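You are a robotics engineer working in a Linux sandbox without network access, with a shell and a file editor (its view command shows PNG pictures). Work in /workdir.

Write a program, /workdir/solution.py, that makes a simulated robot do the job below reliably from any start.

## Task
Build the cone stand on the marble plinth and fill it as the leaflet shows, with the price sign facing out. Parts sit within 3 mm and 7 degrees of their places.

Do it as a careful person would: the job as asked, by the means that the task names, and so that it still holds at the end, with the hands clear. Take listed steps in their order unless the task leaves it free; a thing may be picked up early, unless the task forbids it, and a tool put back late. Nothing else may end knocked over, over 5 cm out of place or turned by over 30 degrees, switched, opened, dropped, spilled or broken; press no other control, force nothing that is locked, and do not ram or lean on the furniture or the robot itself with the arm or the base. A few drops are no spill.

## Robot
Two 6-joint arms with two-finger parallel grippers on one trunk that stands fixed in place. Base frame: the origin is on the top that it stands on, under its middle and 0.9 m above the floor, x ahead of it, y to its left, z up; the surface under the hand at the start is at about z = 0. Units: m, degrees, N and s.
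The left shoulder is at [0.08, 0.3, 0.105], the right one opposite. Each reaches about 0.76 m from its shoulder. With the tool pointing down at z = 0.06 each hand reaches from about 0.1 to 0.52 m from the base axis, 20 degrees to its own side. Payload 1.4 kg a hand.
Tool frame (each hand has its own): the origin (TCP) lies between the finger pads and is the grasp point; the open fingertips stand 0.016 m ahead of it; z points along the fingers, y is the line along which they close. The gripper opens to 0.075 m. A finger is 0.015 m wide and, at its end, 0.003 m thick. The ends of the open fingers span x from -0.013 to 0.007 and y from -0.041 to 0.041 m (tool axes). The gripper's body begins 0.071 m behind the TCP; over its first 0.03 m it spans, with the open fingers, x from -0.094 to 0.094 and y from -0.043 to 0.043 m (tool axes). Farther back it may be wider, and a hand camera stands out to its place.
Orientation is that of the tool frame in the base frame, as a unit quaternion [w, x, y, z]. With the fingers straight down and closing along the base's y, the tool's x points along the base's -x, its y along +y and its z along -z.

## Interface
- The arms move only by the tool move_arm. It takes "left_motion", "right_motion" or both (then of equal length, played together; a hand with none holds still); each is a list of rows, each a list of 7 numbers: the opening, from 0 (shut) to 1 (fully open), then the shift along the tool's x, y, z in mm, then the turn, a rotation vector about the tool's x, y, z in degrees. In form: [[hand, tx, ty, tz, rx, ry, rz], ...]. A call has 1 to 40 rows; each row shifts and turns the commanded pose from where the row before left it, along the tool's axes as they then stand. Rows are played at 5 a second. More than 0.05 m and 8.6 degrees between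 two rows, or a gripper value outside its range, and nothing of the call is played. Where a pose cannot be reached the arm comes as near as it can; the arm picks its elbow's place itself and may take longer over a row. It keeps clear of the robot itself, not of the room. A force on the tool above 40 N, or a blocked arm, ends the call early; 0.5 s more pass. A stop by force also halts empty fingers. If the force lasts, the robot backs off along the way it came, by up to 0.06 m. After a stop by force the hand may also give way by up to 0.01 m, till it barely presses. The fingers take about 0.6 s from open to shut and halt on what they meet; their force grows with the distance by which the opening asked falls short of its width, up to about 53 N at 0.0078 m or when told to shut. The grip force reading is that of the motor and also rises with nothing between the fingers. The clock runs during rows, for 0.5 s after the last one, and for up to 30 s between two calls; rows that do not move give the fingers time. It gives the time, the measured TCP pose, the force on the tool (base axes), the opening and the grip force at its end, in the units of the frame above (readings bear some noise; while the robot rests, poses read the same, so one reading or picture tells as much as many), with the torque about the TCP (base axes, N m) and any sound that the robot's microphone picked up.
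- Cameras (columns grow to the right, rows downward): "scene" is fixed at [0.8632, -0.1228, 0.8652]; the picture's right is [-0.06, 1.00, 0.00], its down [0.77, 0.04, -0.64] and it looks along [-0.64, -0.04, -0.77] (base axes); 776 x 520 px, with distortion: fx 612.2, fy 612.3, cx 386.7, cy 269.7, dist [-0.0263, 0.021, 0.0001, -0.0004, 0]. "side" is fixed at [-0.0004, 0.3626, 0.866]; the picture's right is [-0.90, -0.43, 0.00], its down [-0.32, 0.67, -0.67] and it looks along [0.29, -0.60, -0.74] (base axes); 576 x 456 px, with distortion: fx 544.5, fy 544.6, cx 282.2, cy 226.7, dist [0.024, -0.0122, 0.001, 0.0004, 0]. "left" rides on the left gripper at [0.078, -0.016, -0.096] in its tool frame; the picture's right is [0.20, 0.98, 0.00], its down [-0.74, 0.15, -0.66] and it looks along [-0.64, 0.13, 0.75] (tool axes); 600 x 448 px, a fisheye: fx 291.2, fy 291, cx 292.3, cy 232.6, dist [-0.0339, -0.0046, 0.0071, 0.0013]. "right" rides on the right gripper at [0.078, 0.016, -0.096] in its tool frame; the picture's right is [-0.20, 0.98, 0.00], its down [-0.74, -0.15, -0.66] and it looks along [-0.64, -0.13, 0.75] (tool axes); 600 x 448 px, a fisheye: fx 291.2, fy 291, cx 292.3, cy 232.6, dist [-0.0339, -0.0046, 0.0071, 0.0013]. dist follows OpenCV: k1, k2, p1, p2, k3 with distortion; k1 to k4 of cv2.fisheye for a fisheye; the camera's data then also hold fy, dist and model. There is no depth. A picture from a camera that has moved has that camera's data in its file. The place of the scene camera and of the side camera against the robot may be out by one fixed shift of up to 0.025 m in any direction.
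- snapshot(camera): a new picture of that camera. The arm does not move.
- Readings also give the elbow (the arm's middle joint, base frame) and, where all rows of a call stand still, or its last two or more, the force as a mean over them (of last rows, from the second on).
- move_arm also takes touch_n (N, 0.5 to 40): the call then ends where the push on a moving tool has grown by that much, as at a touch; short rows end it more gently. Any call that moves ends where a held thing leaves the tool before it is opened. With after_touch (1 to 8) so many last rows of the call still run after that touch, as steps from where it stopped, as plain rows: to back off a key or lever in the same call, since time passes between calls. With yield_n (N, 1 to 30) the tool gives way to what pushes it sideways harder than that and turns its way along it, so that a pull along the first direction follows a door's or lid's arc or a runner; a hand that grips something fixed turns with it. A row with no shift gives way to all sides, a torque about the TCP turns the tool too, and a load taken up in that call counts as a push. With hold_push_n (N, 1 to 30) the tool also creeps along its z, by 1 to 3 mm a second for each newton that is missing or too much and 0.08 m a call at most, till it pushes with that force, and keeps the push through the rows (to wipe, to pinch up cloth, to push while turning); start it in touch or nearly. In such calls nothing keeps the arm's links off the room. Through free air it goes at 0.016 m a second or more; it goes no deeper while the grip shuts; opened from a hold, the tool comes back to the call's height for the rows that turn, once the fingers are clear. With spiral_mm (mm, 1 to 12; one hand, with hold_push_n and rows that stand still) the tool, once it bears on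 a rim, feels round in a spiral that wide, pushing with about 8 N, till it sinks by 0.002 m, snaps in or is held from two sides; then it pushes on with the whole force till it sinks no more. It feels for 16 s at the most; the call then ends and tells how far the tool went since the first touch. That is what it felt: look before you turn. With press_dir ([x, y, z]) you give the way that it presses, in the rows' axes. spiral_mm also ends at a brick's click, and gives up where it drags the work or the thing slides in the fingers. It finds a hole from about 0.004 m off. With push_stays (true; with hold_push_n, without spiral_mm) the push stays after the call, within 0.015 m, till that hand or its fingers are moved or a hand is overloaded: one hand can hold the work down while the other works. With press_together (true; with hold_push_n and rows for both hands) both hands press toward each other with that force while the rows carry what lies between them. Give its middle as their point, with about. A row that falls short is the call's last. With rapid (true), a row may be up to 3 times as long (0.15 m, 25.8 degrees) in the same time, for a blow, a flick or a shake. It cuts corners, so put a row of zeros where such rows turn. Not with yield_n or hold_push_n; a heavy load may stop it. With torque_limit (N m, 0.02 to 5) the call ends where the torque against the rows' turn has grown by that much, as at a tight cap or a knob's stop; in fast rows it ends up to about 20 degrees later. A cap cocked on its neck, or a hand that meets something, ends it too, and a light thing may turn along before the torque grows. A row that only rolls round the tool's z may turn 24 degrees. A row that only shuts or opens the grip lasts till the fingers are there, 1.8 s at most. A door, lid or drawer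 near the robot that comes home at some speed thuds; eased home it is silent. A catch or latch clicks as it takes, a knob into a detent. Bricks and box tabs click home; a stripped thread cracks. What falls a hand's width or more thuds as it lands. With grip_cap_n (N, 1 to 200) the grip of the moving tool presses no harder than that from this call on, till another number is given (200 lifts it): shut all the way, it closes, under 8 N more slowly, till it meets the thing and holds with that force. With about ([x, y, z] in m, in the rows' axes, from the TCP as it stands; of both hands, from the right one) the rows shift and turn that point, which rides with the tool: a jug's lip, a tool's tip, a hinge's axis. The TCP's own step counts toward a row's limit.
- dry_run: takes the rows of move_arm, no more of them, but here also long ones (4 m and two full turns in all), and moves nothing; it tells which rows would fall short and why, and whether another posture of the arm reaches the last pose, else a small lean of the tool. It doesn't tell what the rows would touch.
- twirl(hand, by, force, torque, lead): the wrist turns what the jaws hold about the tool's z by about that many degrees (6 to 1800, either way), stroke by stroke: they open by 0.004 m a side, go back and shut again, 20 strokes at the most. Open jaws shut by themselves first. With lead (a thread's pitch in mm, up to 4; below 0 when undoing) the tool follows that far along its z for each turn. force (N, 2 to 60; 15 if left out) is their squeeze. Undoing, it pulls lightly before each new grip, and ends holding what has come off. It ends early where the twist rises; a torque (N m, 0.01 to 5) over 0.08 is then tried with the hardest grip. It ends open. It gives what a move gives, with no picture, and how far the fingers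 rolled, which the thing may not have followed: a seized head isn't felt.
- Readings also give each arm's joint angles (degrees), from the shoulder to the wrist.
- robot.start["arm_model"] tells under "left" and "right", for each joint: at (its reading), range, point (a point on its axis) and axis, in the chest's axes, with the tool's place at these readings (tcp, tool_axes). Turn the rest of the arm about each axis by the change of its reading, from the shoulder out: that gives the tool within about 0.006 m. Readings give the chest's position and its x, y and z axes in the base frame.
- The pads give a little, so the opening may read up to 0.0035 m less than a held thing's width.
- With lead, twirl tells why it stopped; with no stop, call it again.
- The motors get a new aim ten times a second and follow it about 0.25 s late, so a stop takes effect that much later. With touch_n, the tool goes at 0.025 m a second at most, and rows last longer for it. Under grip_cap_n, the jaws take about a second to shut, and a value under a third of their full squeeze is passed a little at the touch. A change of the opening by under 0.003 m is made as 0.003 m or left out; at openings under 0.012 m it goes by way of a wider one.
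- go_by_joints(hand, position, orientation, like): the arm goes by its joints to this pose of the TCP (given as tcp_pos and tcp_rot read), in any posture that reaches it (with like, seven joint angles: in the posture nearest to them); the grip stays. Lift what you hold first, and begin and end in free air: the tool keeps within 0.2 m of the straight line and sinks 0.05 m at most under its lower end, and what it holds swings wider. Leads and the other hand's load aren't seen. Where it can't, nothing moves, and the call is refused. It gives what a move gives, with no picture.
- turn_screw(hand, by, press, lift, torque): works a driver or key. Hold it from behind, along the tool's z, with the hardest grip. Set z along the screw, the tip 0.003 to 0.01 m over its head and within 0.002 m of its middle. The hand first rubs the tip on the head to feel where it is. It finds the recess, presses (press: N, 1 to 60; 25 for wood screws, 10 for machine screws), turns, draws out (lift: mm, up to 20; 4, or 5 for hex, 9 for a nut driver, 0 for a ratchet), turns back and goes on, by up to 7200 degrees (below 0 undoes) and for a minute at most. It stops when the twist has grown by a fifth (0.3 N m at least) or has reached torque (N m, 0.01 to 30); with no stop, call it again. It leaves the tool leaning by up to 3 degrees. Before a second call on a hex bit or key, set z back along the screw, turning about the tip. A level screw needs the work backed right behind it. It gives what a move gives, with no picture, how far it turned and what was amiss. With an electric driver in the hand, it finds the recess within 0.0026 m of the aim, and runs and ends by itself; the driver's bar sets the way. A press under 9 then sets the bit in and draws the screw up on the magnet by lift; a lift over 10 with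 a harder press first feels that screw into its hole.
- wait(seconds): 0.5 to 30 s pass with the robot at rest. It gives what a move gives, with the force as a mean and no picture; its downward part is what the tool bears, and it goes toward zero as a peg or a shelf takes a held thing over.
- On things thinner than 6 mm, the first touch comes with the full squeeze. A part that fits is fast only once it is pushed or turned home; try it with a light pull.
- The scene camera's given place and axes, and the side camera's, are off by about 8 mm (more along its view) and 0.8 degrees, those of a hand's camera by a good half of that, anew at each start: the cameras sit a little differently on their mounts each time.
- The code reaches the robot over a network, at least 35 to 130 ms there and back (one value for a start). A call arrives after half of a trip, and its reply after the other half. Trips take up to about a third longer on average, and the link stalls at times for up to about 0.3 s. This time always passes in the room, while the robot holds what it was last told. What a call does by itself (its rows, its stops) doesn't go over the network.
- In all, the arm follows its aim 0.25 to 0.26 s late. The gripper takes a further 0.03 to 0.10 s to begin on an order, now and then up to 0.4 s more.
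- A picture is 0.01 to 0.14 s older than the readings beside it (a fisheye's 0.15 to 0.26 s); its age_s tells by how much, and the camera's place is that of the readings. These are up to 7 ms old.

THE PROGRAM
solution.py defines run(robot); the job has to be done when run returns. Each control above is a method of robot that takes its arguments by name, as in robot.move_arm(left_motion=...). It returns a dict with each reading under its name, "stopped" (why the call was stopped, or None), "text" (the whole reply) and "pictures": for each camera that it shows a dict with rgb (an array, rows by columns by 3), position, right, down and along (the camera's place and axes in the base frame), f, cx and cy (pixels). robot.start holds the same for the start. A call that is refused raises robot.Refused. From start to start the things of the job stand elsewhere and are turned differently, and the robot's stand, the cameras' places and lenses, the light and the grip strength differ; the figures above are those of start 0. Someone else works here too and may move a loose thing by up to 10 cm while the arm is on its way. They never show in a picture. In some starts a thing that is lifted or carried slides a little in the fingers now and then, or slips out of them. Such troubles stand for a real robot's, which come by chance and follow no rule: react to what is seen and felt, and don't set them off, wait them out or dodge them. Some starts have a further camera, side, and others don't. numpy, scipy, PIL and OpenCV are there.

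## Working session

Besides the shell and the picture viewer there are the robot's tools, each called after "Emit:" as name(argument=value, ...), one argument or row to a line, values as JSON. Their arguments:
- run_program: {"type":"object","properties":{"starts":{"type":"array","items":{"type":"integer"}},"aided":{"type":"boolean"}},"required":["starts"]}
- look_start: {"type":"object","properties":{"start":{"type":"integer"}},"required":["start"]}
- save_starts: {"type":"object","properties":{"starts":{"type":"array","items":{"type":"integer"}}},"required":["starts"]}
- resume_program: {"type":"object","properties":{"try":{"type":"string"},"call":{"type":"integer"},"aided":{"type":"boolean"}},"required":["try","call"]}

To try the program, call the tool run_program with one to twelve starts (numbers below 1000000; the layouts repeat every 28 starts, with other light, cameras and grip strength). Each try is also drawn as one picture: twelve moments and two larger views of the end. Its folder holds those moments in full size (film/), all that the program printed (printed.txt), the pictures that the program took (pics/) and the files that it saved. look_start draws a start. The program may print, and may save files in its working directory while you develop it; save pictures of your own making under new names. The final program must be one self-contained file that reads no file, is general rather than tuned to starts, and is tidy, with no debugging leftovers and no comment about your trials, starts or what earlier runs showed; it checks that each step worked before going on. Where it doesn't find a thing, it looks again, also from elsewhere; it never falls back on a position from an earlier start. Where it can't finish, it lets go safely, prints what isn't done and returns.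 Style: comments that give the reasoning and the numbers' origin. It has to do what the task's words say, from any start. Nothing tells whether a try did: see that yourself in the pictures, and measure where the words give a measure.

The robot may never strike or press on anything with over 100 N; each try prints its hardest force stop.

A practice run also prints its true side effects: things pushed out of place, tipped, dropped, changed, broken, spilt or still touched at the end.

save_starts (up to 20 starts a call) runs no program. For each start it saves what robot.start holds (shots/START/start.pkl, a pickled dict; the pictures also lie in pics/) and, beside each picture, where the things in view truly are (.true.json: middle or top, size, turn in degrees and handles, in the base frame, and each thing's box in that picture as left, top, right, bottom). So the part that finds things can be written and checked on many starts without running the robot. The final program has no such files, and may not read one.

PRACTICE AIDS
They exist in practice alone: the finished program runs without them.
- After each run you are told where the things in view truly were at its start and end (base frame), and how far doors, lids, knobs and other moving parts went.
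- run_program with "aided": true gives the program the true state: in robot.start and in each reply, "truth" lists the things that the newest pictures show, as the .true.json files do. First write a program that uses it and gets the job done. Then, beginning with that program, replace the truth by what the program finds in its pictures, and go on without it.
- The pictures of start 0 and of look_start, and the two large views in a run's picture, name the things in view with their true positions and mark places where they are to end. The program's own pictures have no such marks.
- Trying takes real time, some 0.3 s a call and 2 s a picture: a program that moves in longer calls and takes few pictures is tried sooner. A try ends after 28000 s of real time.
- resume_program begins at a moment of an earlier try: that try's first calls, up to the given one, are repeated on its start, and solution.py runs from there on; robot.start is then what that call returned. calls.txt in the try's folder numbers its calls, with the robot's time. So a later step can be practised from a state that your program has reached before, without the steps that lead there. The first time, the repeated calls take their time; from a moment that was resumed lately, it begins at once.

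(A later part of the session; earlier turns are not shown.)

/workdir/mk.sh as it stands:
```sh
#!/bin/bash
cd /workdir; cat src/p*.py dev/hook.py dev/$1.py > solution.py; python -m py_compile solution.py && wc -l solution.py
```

```bash
cd /workdir; cat src/p5_plan.py
```

```text
# ---------------------------------------------------------------- planning

BACK_OFF = 45  # a hand comes to a grasp, and leaves it, along this much of its own z


class Grasps:
    """The ways to pinch a shape: tool poses in its frame, with the widths and a cost for each."""

    def __init__(self, shape, families):
        """A family is (point, closing axis, angles of the fingers from straight down, cost)."""
        solid, tools, widths, costs = shape.solids[0], [], [], []
        for point, closing, angles, cost in families:
            for angle, way, depth in itertools.product(angles, (1, -1), (3, 9, 12.5)):
                y, z = way * closing, rotation(angle * DEG * closing) @ -Z
                tool = pose(np.array([np.cross(y, z), y, z]).T, point - depth * z)
                width = self.width(solid, inv(solid.frame) @ tool, depth)
                palm = hand_balls('left', 0)[2 * len(FINGER):]
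                if width and (solid.distance(moved(inv(solid.frame) @ tool, palm[:, :3])) > palm[:, 3] + 4).all():
                    tools.append(tool)
                    widths.append(width)
                    costs.append(cost + 0.5 * (depth - 3))  # the very tips hold less well
        self.tools, self.widths, self.costs = np.array(tools), np.array(widths), np.array(costs)

    @staticmethod
    def width(solid, tool, depth):
        """The gap at which the fingers meet the solid; None if they would not meet it near their tips."""
        along, back, _ = np.array(FINGER_SECTIONS).T
        face = np.array([(x, 0, z) for z in np.arange(15, -50, -2.0)
                         for x in np.arange(7.5, np.interp(-z, -along, back), -2.0)])
        halves = np.arange(1, GAP_OPEN / 2, 0.5)
        inside = solid.distance(moved(tool, face[:, None] + np.outer(halves, Y))) < 0
        widths = 2 * (inside * halves).max(1)
        near = norm(face - depth * Z, axis=1) < 13
        return widths.max() if widths[near].max() > max(widths.max() - 1, 0) else None


def opening(width):
    """The gap for coming and going: 6 mm to spare on each side."""
    return np.minimum(width + 12, GAP_OPEN)


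class Planner:
    """Clearance, paths, views and grasps for one arm among the things as they are now believed.

    load: the thing that the arm holds. Fixed extra obstacles come from scene.keep_out."""
    LEVERS = np.array([600, 600, 500, 260, 220, 140])  # how far a joint's radian moves the hand

    def __init__(self, scene, arm, without=()):
        self.scene, self.arm = scene, arm
        self.load = moved_balls(arm.held.local, arm.held.shape.balls) if arm.held else np.zeros((0, 4))
        self.solids = [(solid, inv(frame)) for solid, frame in scene.solids([arm.held, *without])]
        self.solids += [(solid, inv(solid.frame)) for solid in scene.keep_out]
        other = scene.arms[arm is scene.arms[0]]
        # The robot refuses to come within about 4 cm of itself.
        self.robot = np.vstack([other.balls()[2 * len(FINGER):], [[*other.pose[:3, 3], 25]], scene.POLE]) + [0, 0, 0, 30]

    def clearance(self, postures, gap, loaded=True):
        """The least distance to anything in each posture; gap is one number or one for each."""
        frames = link_frames(self.arm.base, postures)
        hand = np.tile(hand_balls(self.arm.side, 0), (len(postures), 1, 1))
        hand[:, :len(FINGER), 1] += np.reshape(gap, (-1, 1)) / 2
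        hand[:, len(FINGER):2 * len(FINGER), 1] -= np.reshape(gap, (-1, 1)) / 2
        hand[:, 2 * len(FINGER):, 3] += 2
        hand[..., :3] = moved(frames[:, 6], hand[..., :3])
        links = arm_balls(frames) + [0, 0, 0, 5]
        bulky = np.concatenate([hand[:, 2 * len(FINGER):], hand[:, [1, len(FINGER) + 1]]], 1)
        balls = np.concatenate([hand, links[:, 4:]] + [moved_balls(frames[:, 6], self.load)] * loaded, 1)
        least = np.minimum((balls[..., 2] - balls[..., 3]).min(1), self.apart(bulky, links[:, :7]) - self.scene.SELF_GAP)
        least = np.minimum(least, self.apart(np.concatenate([bulky, links[:, 9:]], 1), self.robot[None]))
        for solid, back in self.solids:
            near = solid.box_distance(moved(back, frames[:, 6, :3, 3])) < 330
            points, radii = moved(back, balls[near, :, :3]), balls[near, :, 3]
            distances = solid.box_distance(points) - radii
            close = distances < 40
            distances[close] = solid.distance(points[close]) - radii[close]
            least[near] = np.minimum(least[near], distances.min(1))
        return least

    @staticmethod
    def apart(these, those):
        squares = (dot(these[..., :3], these[..., :3])[..., None] + dot(those[..., :3], those[..., :3])[:, None]
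                   - 2 * these[..., :3] @ np.swapaxes(those[..., :3], 1, 2))
        return (np.sqrt(abs(squares)) - these[..., 3:] - those[:, None, :, 3]).min((1, 2))

    def between(self, a, b, step_mm):
        return np.linspace(a, b, int(norm((b - a) * self.LEVERS) / step_mm) + 2)

    def route(self, goal, gap, margin):
        """Postures from the present one to the goal, straight between them (RRT-connect).

        Near its two ends a path need only keep the clearance that these have."""
        start = self.arm.posture(self.arm.pose)
        ends = np.array([start, goal])
        tight = np.minimum(self.clearance(ends, gap) - 1.5, margin)

        def free(a, b):
            postures = self.between(a, b, 14)
            away = norm((postures[:, None] - ends) * self.LEVERS, axis=2)
            needed = np.minimum((tight + 0.12 * np.maximum(away - 15, 0)).min(1), margin)
            return all((self.clearance(postures[i::4], gap) > needed[i::4]).all() for i in range(min(4, len(postures))))

        trees = [[(start, None)], [(goal, None)]]

        def grow(tree, target, reach):
            nearest = min(tree, key=lambda node: norm((node[0] - target) * self.LEVERS))
            share = min(1, reach / (norm((target - nearest[0]) * self.LEVERS) + 1e-9))
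            posture = nearest[0] + share * (target - nearest[0])
            if free(nearest[0], posture):
                tree.append((posture, nearest))
                return tree[-1]

        def branch(node):
            return branch(node[1]) + [node[0]] if node else []

        if free(start, goal):
            return [start, goal]
        for count in range(1500):
            mine, theirs = trees[count % 2], trees[1 - count % 2]
            target = np.clip(RANDOM.normal(ends[RANDOM.integers(2)] - [0, 0.3, 0, 0, 0, 0], 0.5),
                             JOINT_LOW + 8 * DEG, JOINT_HIGH - 8 * DEG)
            target[2] = max(target[2], -55 * DEG)
            node = grow(mine, target, RANDOM.choice([40, 120, 250]))
            joint = node and grow(theirs, node[0], np.inf)
            if joint:
                path = (branch(node) + branch(joint)[-2::-1])[::1 if mine is trees[0] else -1]
                break
        else:
            raise Trouble(f'no free way for the {self.arm.side} arm')
        for _ in range(25):  # cuts corners
            if len(path) > 2:
                i, j = np.sort(RANDOM.choice(len(path) - 1, 2, replace=False))
                a, b = (path[k] + RANDOM.choice([0, 0.5, 1]) * (path[k + 1] - path[k]) for k in (i, j))
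                if free(a, b):
                    path = path[:i + 1] + [a, b] + path[j + 1:]
                    path = path[:1] + [b for a, b in zip(path, path[1:]) if norm(b - a) > 1e-6]
        return path

    def views(self, target, distances, margin, count=24):
        """Free postures in which the camera has the target above or between the fingertips."""
        size = 5000
        rise = np.arcsin(RANDOM.uniform(0.25, 1, size))
        aims = (shift(*target) @ turn(Z, RANDOM.uniform(0, 2 * np.pi, size)) @ turn(Y, np.pi / 2 + rise)
                @ shift(0, 0, -RANDOM.uniform(*distances, size)) @ turn(Z, RANDOM.uniform(0, 2 * np.pi, size))
                @ turn(X, RANDOM.uniform(-24, -6, size) * DEG) @ turn(Y, RANDOM.uniform(-18, 18, size) * DEG))
        postures = self.arm.posture(aims @ inv(self.arm.camera.mount))
        postures = postures[self.arm.room(postures) > 5 * DEG][:400]
        if len(postures):
            postures = postures[self.clearance(postures, self.arm.gap) > margin]
        return postures[:count]

    def outlook(self, posture):
        """The joints' frames, the camera's pose and the robot's balls in a posture."""
        frames = link_frames(self.arm.base, posture)
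        other = self.scene.arms[self.arm is self.scene.arms[0]]
        balls = np.vstack([moved_balls(frames[6], hand_balls(self.arm.side, self.arm.gap)), arm_balls(frames),
                           moved_balls(frames[6], self.load), other.balls(), self.scene.POLE])
        return frames, frames[6] @ self.arm.camera.mount, balls

    def lesson(self, posture, things):
        """How much a picture of these things from a posture would teach the filter, in nats."""
        camera, cov = self.arm.camera, self.scene.belief.cov
        frames, view, balls = self.outlook(posture)
        rows = [np.zeros((1, len(cov)))]
        for thing in things:
            T = thing.pose
            pick = self.scene.visible(camera, view, thing.shape, T, self.scene.solids([thing, self.arm.held]), balls)
            if len(pick) >= 25:
                eye = (inv(T) @ view)[:3, 3]
                J = edge_jacobian(camera, *thing.shape.outline(eye, pick)[:2], eye)
                rows.append(np.linalg.qr(J, 'r') / Picture.EDGE_NOISE @ adjoint(inv(T))
                            @ (thing.sensitivity(len(cov)) - camera.sensitivity(len(cov), frames)))
        H = np.vstack(rows)
        return 0.5 * np.linalg.slogdet(np.eye(len(H)) + H @ cov @ H.T)[1]

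    def coverage(self, posture, points):
        """The share of these points that the camera would see from a posture."""
        _, view, balls = self.outlook(posture)
        return self.scene.in_sight(self.arm.camera, view, points, self.scene.solids([self.arm.held]), balls).mean()

    def merits(self, tools, widths, rise):
        """Scores tool poses for taking or leaving a thing that goes straight up by `rise`.

        Above zero is fit for use: about 10 for plenty of room, less as joints or things come close."""
        ways = np.stack([tools, tools @ shift(0, 0, -BACK_OFF / 2), tools @ shift(0, 0, -BACK_OFF),
                         shift(0, 0, rise / 2) @ tools, shift(0, 0, rise) @ tools], 1)
        postures = self.arm.posture(ways)
        merit = np.minimum(self.arm.room(postures).min(1) / DEG - 2, 10)
        merit[merit <= 0] = -np.inf
        for way, slack in enumerate([0, 0, 3, 0, 3]):
            left = merit > -10
            if left.any():
                gaps = opening(widths[left]) if way < 3 else widths[left]
                merit[left] = np.minimum(merit[left], 2 * (self.clearance(postures[left, way], gaps, False) - slack))
        return np.where(merit > -10, merit, -np.inf)

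    def best_tools(self, shape, at, tools, widths, rise):
        """For each grasp, its best merit and tool pose over the symmetries of a thing at a pose."""
        options = at @ shape.symmetries[:, None] @ tools
        merit = self.merits(options.reshape(-1, 4, 4), np.tile(widths, len(options)), rise).reshape(options.shape[:2])
        merit -= 2 * (1 + options[..., 2, 2])  # a leaning hand is a little less sure
        best, each = merit.argmax(0), np.arange(len(tools))
        return merit[best, each], options[best, each]


def standard_grasps(upright, shelf, sign, cones):
    """Cheapest are the grasps that hold firmly and that the hand's own camera sees well."""
    fan = np.arange(-105, 106, 15)
    upright.grasps = Grasps(upright, [(24 * Z, Y, fan, 0), (36 * Z, X, fan, 1), (-3 * Z, X, (-90, 90), 4)])
    shelf.grasps = Grasps(shelf, [(x * X, Y, fan[2:-2], abs(x) / 15) for x in (-34, 0, 34)])
    sign.grasps = Grasps(sign, [(17 * Z, X, fan, 0), (8 * Z, X, fan, 0.5), (15 * Z, Y, fan, 0), (21 * Z, Y, fan[4:-4], 0)])
    grasps = Grasps(cones[0], [(height * Z, Y, range(0, 136, 15), cost)
                               for height, cost in ((44, 1), (34, 0), (20, 1), (0, 3), (-20, 6))])
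    for cone in cones:
        cone.grasps = grasps
```

```bash
cd /workdir; cat src/p6_move.py src/p7_job.py dev/hook.py dev/m1.py; cat dv.py t2.py t4.py tr.py
```

```text
# ---------------------------------------------------------------- moving and looking

class Mover:
    """Drives the arms and their cameras, and keeps the scene up to date."""
    # Spots on the table whose surroundings cover it, in the order in which they are searched.
    SPOTS = np.array([(260, -40), (290, -400), (430, 250), (470, -130), (450, 470), (300, -220), (500, 80),
                      (230, 200), (280, -600), (560, 330), (480, -480), (150, -100), (260, 480)])

    def __init__(self, robot):
        self.robot, self.scene = robot, Scene(robot.start)
        self.arms = self.scene.arms

    def play(self, arm, commands, rest=2, **options):
        """Plays commanded poses, a row each, then rows at rest. Returns why it stopped, if it did."""
        commands = [arm.command, *commands]
        commands += commands[-1:] * rest
        for first in range(0, len(commands) - 1, 40):
            part = commands[first:first + 41]
            rows = [[float(arm.grip), *(step_between(a, b) / spread(1, 1)).tolist()] for a, b in zip(part, part[1:])]
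            reply = self.robot.move_arm(**{arm.side + '_motion': rows}, **options)
            for each in self.arms:
                each.take(reply)
            stop = reply['stopped'] or ('out of reach' if 'out of reach' in reply['text'] else None)
            arm.command = arm.read if stop else part[-1]
            if stop:
                return stop

    def travel(self, arm, goal, margin=15):
        """Goes round all that is known to a posture."""
        planner = Planner(self.scene, arm)
        path = planner.route(goal, max(arm.gap, arm.grip * GAP_OPEN), margin)
        commands = []
        for a, b in zip(path, path[1:]):
            steps = planner.between(a, b, 16 if arm.held else 19)[1:]
            commands += [arm.reading_for(posture) for posture in [*steps, b]]  # pauses at corners
        stop = self.play(arm, [*straight(arm.command, arm.reading_for(path[0]))[1:], *commands])
        if stop:
            raise Trouble(f'the {arm.side} arm stopped on its way: {stop}')

    def glide(self, arm, tool, step_mm=8, **options):
        """Moves the tool straight to a true pose nearby.

        The soft joints lag behind their command by about the same amount there as here, so the
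        command moves by just the change that the readings are to make."""
        posture = arm.posture(tool)
        if arm.room(posture) < 0:
            raise Trouble(f'the {arm.side} arm cannot reach where it should go')
        goal = arm.reading_for(posture)
        command = pose(arm.command[:3, :3] @ arm.read[:3, :3].T @ goal[:3, :3],
                       arm.command[:3, 3] - arm.read[:3, 3] + goal[:3, 3])
        return self.play(arm, straight(arm.command, command, step_mm)[1:], **options)

    def park(self, arm):
        """Folds an arm up at its own side, out of the other's way."""
        posture = np.array([65 if arm.side == 'left' else -65, -25, 10, -45, 0, 0]) * DEG
        if abs(arm.posture(arm.pose) - posture).max() > 8 * DEG:
            self.travel(arm, posture)

    def other(self, arm):
        return self.arms[arm is self.arms[0]]

    def look(self, arm):
        """Takes a picture and tracks every known thing in it; returns it and what each gave."""
        picture = Picture(arm.camera, self.robot.snapshot(camera=arm.side)['pictures'][arm.side]['rgb'])
        seen = {}
        for thing in self.scene.things:
            if thing.known:
                self.scene.belief.loosen(thing, thing.leeway / 80)  # keeps the filter open to news
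                seen[thing] = self.scene.track(picture, thing)
        return picture, seen

    def go_to_view(self, arm, target, distances, worth, margin=20):
        """Goes to the view of a point that is worth most, and nearer ones first if all else is equal."""
        planner, here = Planner(self.scene, arm), arm.posture(arm.pose)
        postures = planner.views(target, distances, margin)
        values = [worth(planner, posture) - norm((posture - here) * planner.LEVERS) / 1500 for posture in postures]
        for best in np.argsort(values)[::-1][:3]:
            try:
                self.travel(arm, postures[best], margin)
                return True
            except Trouble:
                if arm.held:
                    raise
        return False

    def inspect(self, arm, things, distances=(150, 260)):
        """Looks at things from where that teaches most; returns what the tracking gave."""
        target = np.mean([moved(thing.pose, thing.shape.balls[:, :3]).mean(0) for thing in things], 0)
        if self.go_to_view(arm, target, distances, lambda planner, posture: planner.lesson(posture, things)):
            return self.look(arm)[1]
        return {}

    def survey(self, spot):
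        """A picture of a spot's surroundings by the nearest free hand, or None if there is no view."""
        arm = min((arm for arm in self.arms if not arm.held), key=lambda arm: norm(arm.base[:2, 3] - spot))
        if not self.other(arm).held:
            self.park(self.other(arm))
        patch = np.c_[np.vstack([disc(radius, *spot)[::4] for radius in (50, 120, 190)]), np.full(48, 30)]
        if self.go_to_view(arm, np.r_[spot, 20], (280, 420),
                           lambda planner, posture: 10 * planner.coverage(posture, patch), 25):
            return self.look(arm)[0]


# ---------------------------------------------------------------- the job

def level(x, y, z, yaw_deg=0):
    return shift(x, y, z) @ turn(Z, yaw_deg * DEG)


class Job(Mover):

    def __init__(self, robot):
        super().__init__(robot)
        new = self.scene.new
        upright, shelf, sign = upright_shape(), shelf_shape(), sign_shape()
        cones = [ConeShape(colour) for colour in (RED, YELLOW, GREEN)]
        standard_grasps(upright, shelf, sign, cones)
        self.plinth = new('plinth', plinth_shape(), flat=True)
        self.parts_board = new('parts board', parts_board_shape(), flat=True)
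        self.cone_board = new('cone board', cone_board_shape(), flat=True)
        self.leaflet = new('leaflet', leaflet_shape(), flat=True)
        self.shelf = new('shelf', shelf)
        self.uprights = [new(f'{which} upright', upright) for which in ('first', 'second')]
        self.sign = new('price sign', sign)
        self.cones = [new(f'{name} cone', shape) for name, shape in zip(('red', 'yellow', 'green'), cones)]
        self.cap = new('bottle cap', cap_shape(), flat=True)
        for part, seat in zip([self.shelf, *self.uprights, self.sign],
                              [level(-50, 0, 28, 90), level(70, 10, 54.5, 90), level(70, -80, 54.5, 90), level(70, 100, 36.5)]):
            part.put(self.parts_board, seat, spread(1, 1))

    def rise(self, arm):
        """Leans the upper arm back, which lifts the hand straight off whatever lies under it."""
        postures = np.linspace(arm.q, arm.q - [0, 26 * DEG, 0, 0, 0, 0], 8)[1:]
        self.play(arm, link_frames(SHOULDERS[arm.side], postures)[:, 6])

    def explore(self):
        """Finds all things. Until then the hands stay above the tallest loose thing, and short of
        the far side, where the leaflet and the bottle stand."""
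        self.scene.keep_out = [Solid([[(150, 0), (900, 0), (900, 280), (575, 280), (490, 140), (150, 140)]], 2000, ON_EDGE)]
        for arm in self.arms:
            self.rise(arm)
        wanted = [self.plinth, self.parts_board, self.cone_board, self.leaflet, *self.cones]
        for count, spot in enumerate(np.tile(self.SPOTS, (3, 1))):
            if count >= 5 and all(thing.known for thing in wanted):
                break
            picture = self.survey(spot)
            for thing in wanted + [self.cap]:
                if picture and not thing.known:
                    self.scene.detect(picture, thing, [0] if thing.flat else [0, BOARD_TOP])
        missing = [thing.name for thing in wanted if not thing.known]
        if missing:
            raise Trouble('not found: ' + ', '.join(missing))
        self.scene.keep_out = [block((200, 2000, 230), (740, 0, 115))]

    def calibrate(self):
        for arm in self.arms:
            self.park(self.other(arm))
            board = min(self.parts_board, self.cone_board, key=lambda board: norm((board.pose - arm.base)[:2, 3]))
            for things in ([self.plinth], [board, *self.scene.cargo(board)]):
                for _ in range(6):
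                    self.inspect(arm, things, (170, 330))


# ======== development only
import pickle, time, traceback
np.set_printoptions(precision=1, suppress=True, linewidth=200)
LOG = []
class Spy:
    def __init__(s, robot): s.r = robot; s.start = robot.start; s.Refused = robot.Refused; s.n = 0; s.truth = robot.start.get('truth'); s.job = None; s.last = robot.start
    def __getattr__(s, name):
        def call(**kw):
            r = getattr(s.r, name)(**kw); s.n += 1
            if r.get('truth'): s.truth = r['truth']
            if 'clock' in r: s.last = r
            e = dict(n=s.n, call=name, kw=kw, r={k: v for k, v in r.items() if k != 'arm_model'})
            if s.job:
                e['cmd'] = {a.side: a.command for a in s.job.arms}; e['err'] = {a.side: a.errors.copy() for a in s.job.arms}
                e['things'] = {t.name: (getattr(t.carrier, 'name', None) or getattr(t.carrier, 'side', None), t.local, t.pose) for t in s.job.scene.things if t.known}
                e['gap'] = {a.side: a.gap for a in s.job.arms}
            LOG.append(e)
            if name != 'dry_run' and name != 'snapshot':
                ex = [l for l in r['text'].split('\n') if not l.startswith(('left_', 'right_', 'chest', 'clock', 'right joints', 'left joints'))]
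                if ex: print('   #%d TEXT' % s.n, ex)
            return r
        return call
def say(*a): print('#%d %.0fs' % (SPY.n, SPY.last['clock']), *a, flush=True)
_fit, _track, _detect, _look = Scene.fit, Scene.track, Scene.detect, Mover.look
FITS = []; NOTES = []
def fit_(s, p, t, *a):
    f = _fit(s, p, t, *a); f.thing = t; f.sur = s.belief.surprise(p.camera, t, f) if f.expected >= 12 and t.known else -1; FITS.append(f); return f
def short(t): return ''.join(w[:2] for w in t.name.split())
def track_(s, p, t):
    FITS.clear(); r = _track(s, p, t)
    if FITS and FITS[0].expected >= 20: NOTES.append(short(t) + {True: '+', False: '-', None: '?'}[r] + '>'.join('%d/%d(%.0f)' % (f.matched, f.expected, f.sur) for f in FITS))
    return r
def detect_(s, p, t, *a):
    FITS.clear(); t0 = time.process_time(); r = _detect(s, p, t, *a)
    if FITS: say('  detect', t.name, r, ['%d/%d' % (f.matched, f.expected) for f in FITS if f.thing is t], t.pose[:3, 3] if r else '', '%.1fs' % (time.process_time() - t0))
    return r
def look_(s, arm):
    NOTES.clear(); r = _look(s, arm); say('look', arm.side[0], *NOTES); return r
Scene.fit, Scene.track, Scene.detect, Mover.look = fit_, track_, detect_, look_
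def show(job):
    for a in job.arms: print(a.side, *[str(np.round(x, 2).tolist()) for x in (a.errors / np.r_[spread(1, 1), [DEG] * 18, spread(1, 1)]).reshape(5, 6)])
    for t in job.scene.things:
        if t.known: print('  ', t.name, t.pose[:3, 3], 'yaw %.1f' % np.degrees(np.arctan2(t.pose[1, 0], t.pose[0, 0])), 'z', np.round(t.pose[:3, 2], 2).tolist(), getattr(t.carrier, 'name', ''))
def run(robot):
    global SPY
    SPY = Spy(robot); t0 = time.time()
    try:
        job = Job(SPY); SPY.job = job
        main(job)
    except Exception: traceback.print_exc(file=__import__('sys').stdout)
    finally:
        if SPY.job: show(SPY.job)
        print('real %.0f s, cpu %.0f s' % (time.time() - t0, time.process_time()))
        pickle.dump(dict(start=robot.start, log=LOG), open('log.pkl', 'wb'))
def main(job):
    job.explore(); show(job)
    job.calibrate(); show(job)
    R, L = job.arms
    for t in job.cones:
        for i in range(2): job.inspect(L, [t], (110, 200))
    job.park(L)
    for t in job.uprights + [job.sign, job.shelf]:
        for i in range(2): job.inspect(R, [t], (110, 200))
"""dev helpers"""
import pickle,sys,time,glob,os
def load(parts,g):
    for f in sorted(glob.glob('/workdir/src/p*.py')):
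        if os.path.basename(f)[1] in parts: exec(compile(open(f).read(),f,'exec'),g)
from dv import *
load('1234',globals())
from mont import mont
np.set_printoptions(precision=2,suppress=True,linewidth=170)
start=pickle.load(open('shots/18/start.pkl','rb'))
S=Scene(start);A={a.side:a for a in S.arms}
FLAT=lambda a,b:spread((a,a,.1),(.05,.05,b))
def at(x,y,z,yaw): return shift(x,y,z)@turn(Z,yaw*DEG)
pl=S.new('plinth',plinth_shape());pl.put(None,at(183,-22,0,-87),FLAT(2,1))
pb=S.new('pb',parts_board_shape());pb.put(None,at(293,-459,0,-85),FLAT(2,1))
cb=S.new('cb',cone_board_shape());cb.put(None,at(438,159,0,-92),FLAT(2,1))
lf=S.new('lf',leaflet_shape());lf.put(None,at(507,-213,0,-85),spread(4,1.5))
sh=S.new('shelf',shelf_shape());sh.put(pb,at(-50,0,28,90),spread((2,2,.5),(.3,.3,1)))
U=upright_shape()
u1=S.new('u1',U);u1.put(pb,at(70,-80,54.5,90),spread(1,1))
u2=S.new('u2',U);u2.put(pb,at(70,10,54.5,90),spread(1,1))
sg=S.new('sign',sign_shape());sg.put(pb,at(70,100,36.5,0),spread(1,1))
cap=S.new('cap',cap_shape());cap.put(None,at(382,312,0,0),FLAT(2,.1))
def overlay(pic,fits,sc=1.5):
    im=cv2.resize(np.clip(pic.rgb[...,::-1],0,255).astype(np.uint8),None,fx=sc,fy=sc,interpolation=cv2.INTER_CUBIC)
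    for t,f in fits:
        if f.expected==0: continue
        P=f.edges()[0];uv=pic.camera.project(moved(f.pose,P))
        for u in uv: cv2.circle(im,tuple(((u+.5)*sc).astype(int).tolist()),1,(0,255,0) if f.share>.6 else (0,0,255),-1)
    return im
def feed(e,things,verbose=True):
    for a in S.arms: a.take(e['r'])
    pic=Picture(A[e['cam']].camera,e['pic']['rgb']);fits=[];txt=''
    for t in things:
        if not t.known: continue
        f=S.fit(pic,t);fits.append((t,f))
        if f.expected>=12: txt+=' %s %d/%d s%.0f'%(t.name,f.matched,f.expected,f.surprise)
        if f.share>.55 and f.matched>=20: S.belief.correct(pic.camera,t,f.seen,f.information)
    if verbose: print(e['cam'],e['tag'],txt)
    return pic,fits
if __name__=='__main__':
    L=[e for e in pickle.load(open('runs/005_start18/log.pkl','rb')) if e['cam'] in A];t0=time.time();ims=[]
    for i,e in enumerate(L):
        pic,fits=feed(e,S.things)
        if i%7==0: ims.append(overlay(pic,fits,1))
    print(time.time()-t0,len(L))
    for a in S.arms: print(a.side,(a.errors/np.r_[spread(1,1),[DEG]*18,spread(1,1)]).reshape(5,6))
    for t in S.things: print(t.name,t.local[:3,3],Rotation.from_matrix(t.local[:3,:3]).as_rotvec()/DEG)
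    mont(ims,'v/m.png',3,1)
from dv import *
load('12345',globals())
from tr import truth
import json
np.set_printoptions(precision=1,suppress=True,linewidth=170)
t0=time.time()
U,SH,SG=upright_shape(),shelf_shape(),sign_shape();CS=[ConeShape(c) for c in (RED,YELLOW,GREEN)]
standard_grasps(U,SH,SG,CS);PL,PB,CB,LF,CAP=plinth_shape(),parts_board_shape(),cone_board_shape(),leaflet_shape(),cap_shape()
print([len(s.grasps.tools) for s in (U,SH,SG,CS[0])],time.time()-t0)
def at(x,y,z,yaw): return shift(x,y,z)@turn(Z,yaw*DEG)
PARK=lambda side:np.array([65 if side=='left' else -65,-25,10,-40,0,0])*DEG
def build(s):
    T=truth(s);S=Scene(pickle.load(open(f'shots/{s}/start.pkl','rb')));z=np.zeros(6);d={}
    for a in S.arms: a.q=PARK(a.side);a.nudge(0)
    def add(n,shape,car,loc): d[n]=S.new(n,shape);d[n].put(car,loc,z)
    g=lambda n:at(*np.array(T[n]['centre'][:2])*1000,0,T[n]['yaw'])
    add('pl',PL,None,g('marble plinth'));add('pb',PB,None,g('wooden parts board'));add('cb',CB,None,g('wooden cone board'))
    add('lf',LF,None,g('leaflet') if 'leaflet' in T else d['pb'].pose@shift(-225,237,0))
    if 'water bottle cap' in T: add('cap',CAP,None,g('water bottle cap'))
    add('u1',U,d['pb'],at(70,10,54.5,90));add('u2',U,d['pb'],at(70,-80,54.5,90));add('sh',SH,d['pb'],at(-50,0,28,90));add('sg',SG,d['pb'],at(70,100,36.5,0))
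    for n,c in zip(('red','yellow','green'),CS):
        t=T.get(n+' snack cone')
        if t: add(n,c,None,at(*np.array(t['centre'])*1000,t['yaw']+270)@turn(Y,t['tilt']*DEG))
    S.keep_out=[block((200,2000,230),(740,0,115))]
    return S,d
def direct(S,t,goal,rise):
    out=[];G=t.shape.grasps
    for a in S.arms:
        P=Planner(S,a,[t])
        m1,_=P.best_tools(t.shape,t.pose,G.tools,G.widths,25);m2,_=P.best_tools(t.shape,goal,G.tools,G.widths,rise)
        m=np.minimum(m1,m2)-G.costs;i=m.argmax()
        out.append((m[i],a.side[0],i,m1.max(),m2.max(),np.minimum(m1,m2)[i]))
    b=max(out);return '%s%4.0f'%(b[1],b[5]) if b[5]>0 else '[%.0f %.0f]'%(max(o[3] for o in out),max(o[4] for o in out))
if __name__=='__main__':
  for s in range(28):
    S,d=build(s);pl=d['pl'];txt=[];t0=time.time()
    for n,loc,rise in [('u1',at(-115,14,52.5,90),25),('u2',at(115,14,52.5,90),25),('sh',at(0,14,82,0),30),('red',at(-68,14,72,0),90),('yellow',at(0,14,72,0),90),('green',at(68,14,72,0),90),('sg',at(0,-40,34.5,0),22)]:
        if n not in d: txt.append('?');continue
        txt.append(n+':'+direct(S,d[n],pl.pose@loc,rise));d[n].put(pl,loc,np.zeros(6))
    print(s,pl.pose[:2,3],round(np.degrees(np.arctan2(pl.pose[1,0],pl.pose[0,0]))),*['%-16s'%t for t in txt],'%.0fs'%(time.time()-t0),flush=True)
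import json,glob,sys,pickle,numpy as np
def truth(s):
    out={}
    for f in sorted(glob.glob(f'shots/{s}/pics/*.true.json')):
        seen={}
        for t in json.load(open(f))['things']:
            n=t['name']; seen[n]=seen.get(n,0)+1
            out.setdefault(n+('' if seen[n]==1 else str(seen[n])),t)
    return out
if __name__=='__main__':
  for s in range(40):
    T=truth(s); d=pickle.load(open(f'shots/{s}/start.pkl','rb'))
    f=lambda n:'%s(%4d,%4d,%2d|%4d,%2d)'%(n[:3],*(np.array(T[n]['centre'])*1000),T[n]['yaw'],T[n]['tilt']) if n in T else n[:3]+'?'
    g=lambda n:'%s(%4d,%4d|%4d)'%(n[-11:-8] if 'board' in n else n[:3],*(np.array(T[n]['centre'][:2])*1000),T[n]['yaw']) if n in T else n[:3]+'?'
    print('%2d'%s,*[g(n) for n in ['marble plinth','wooden parts board','wooden cone board','leaflet']],*[f(n) for n in ['red snack cone','yellow snack cone','green snack cone']], 'side' in d['pictures'])
```

```bash
cd /workdir; ./mk.sh m1
```

```text
1389 solution.py
```

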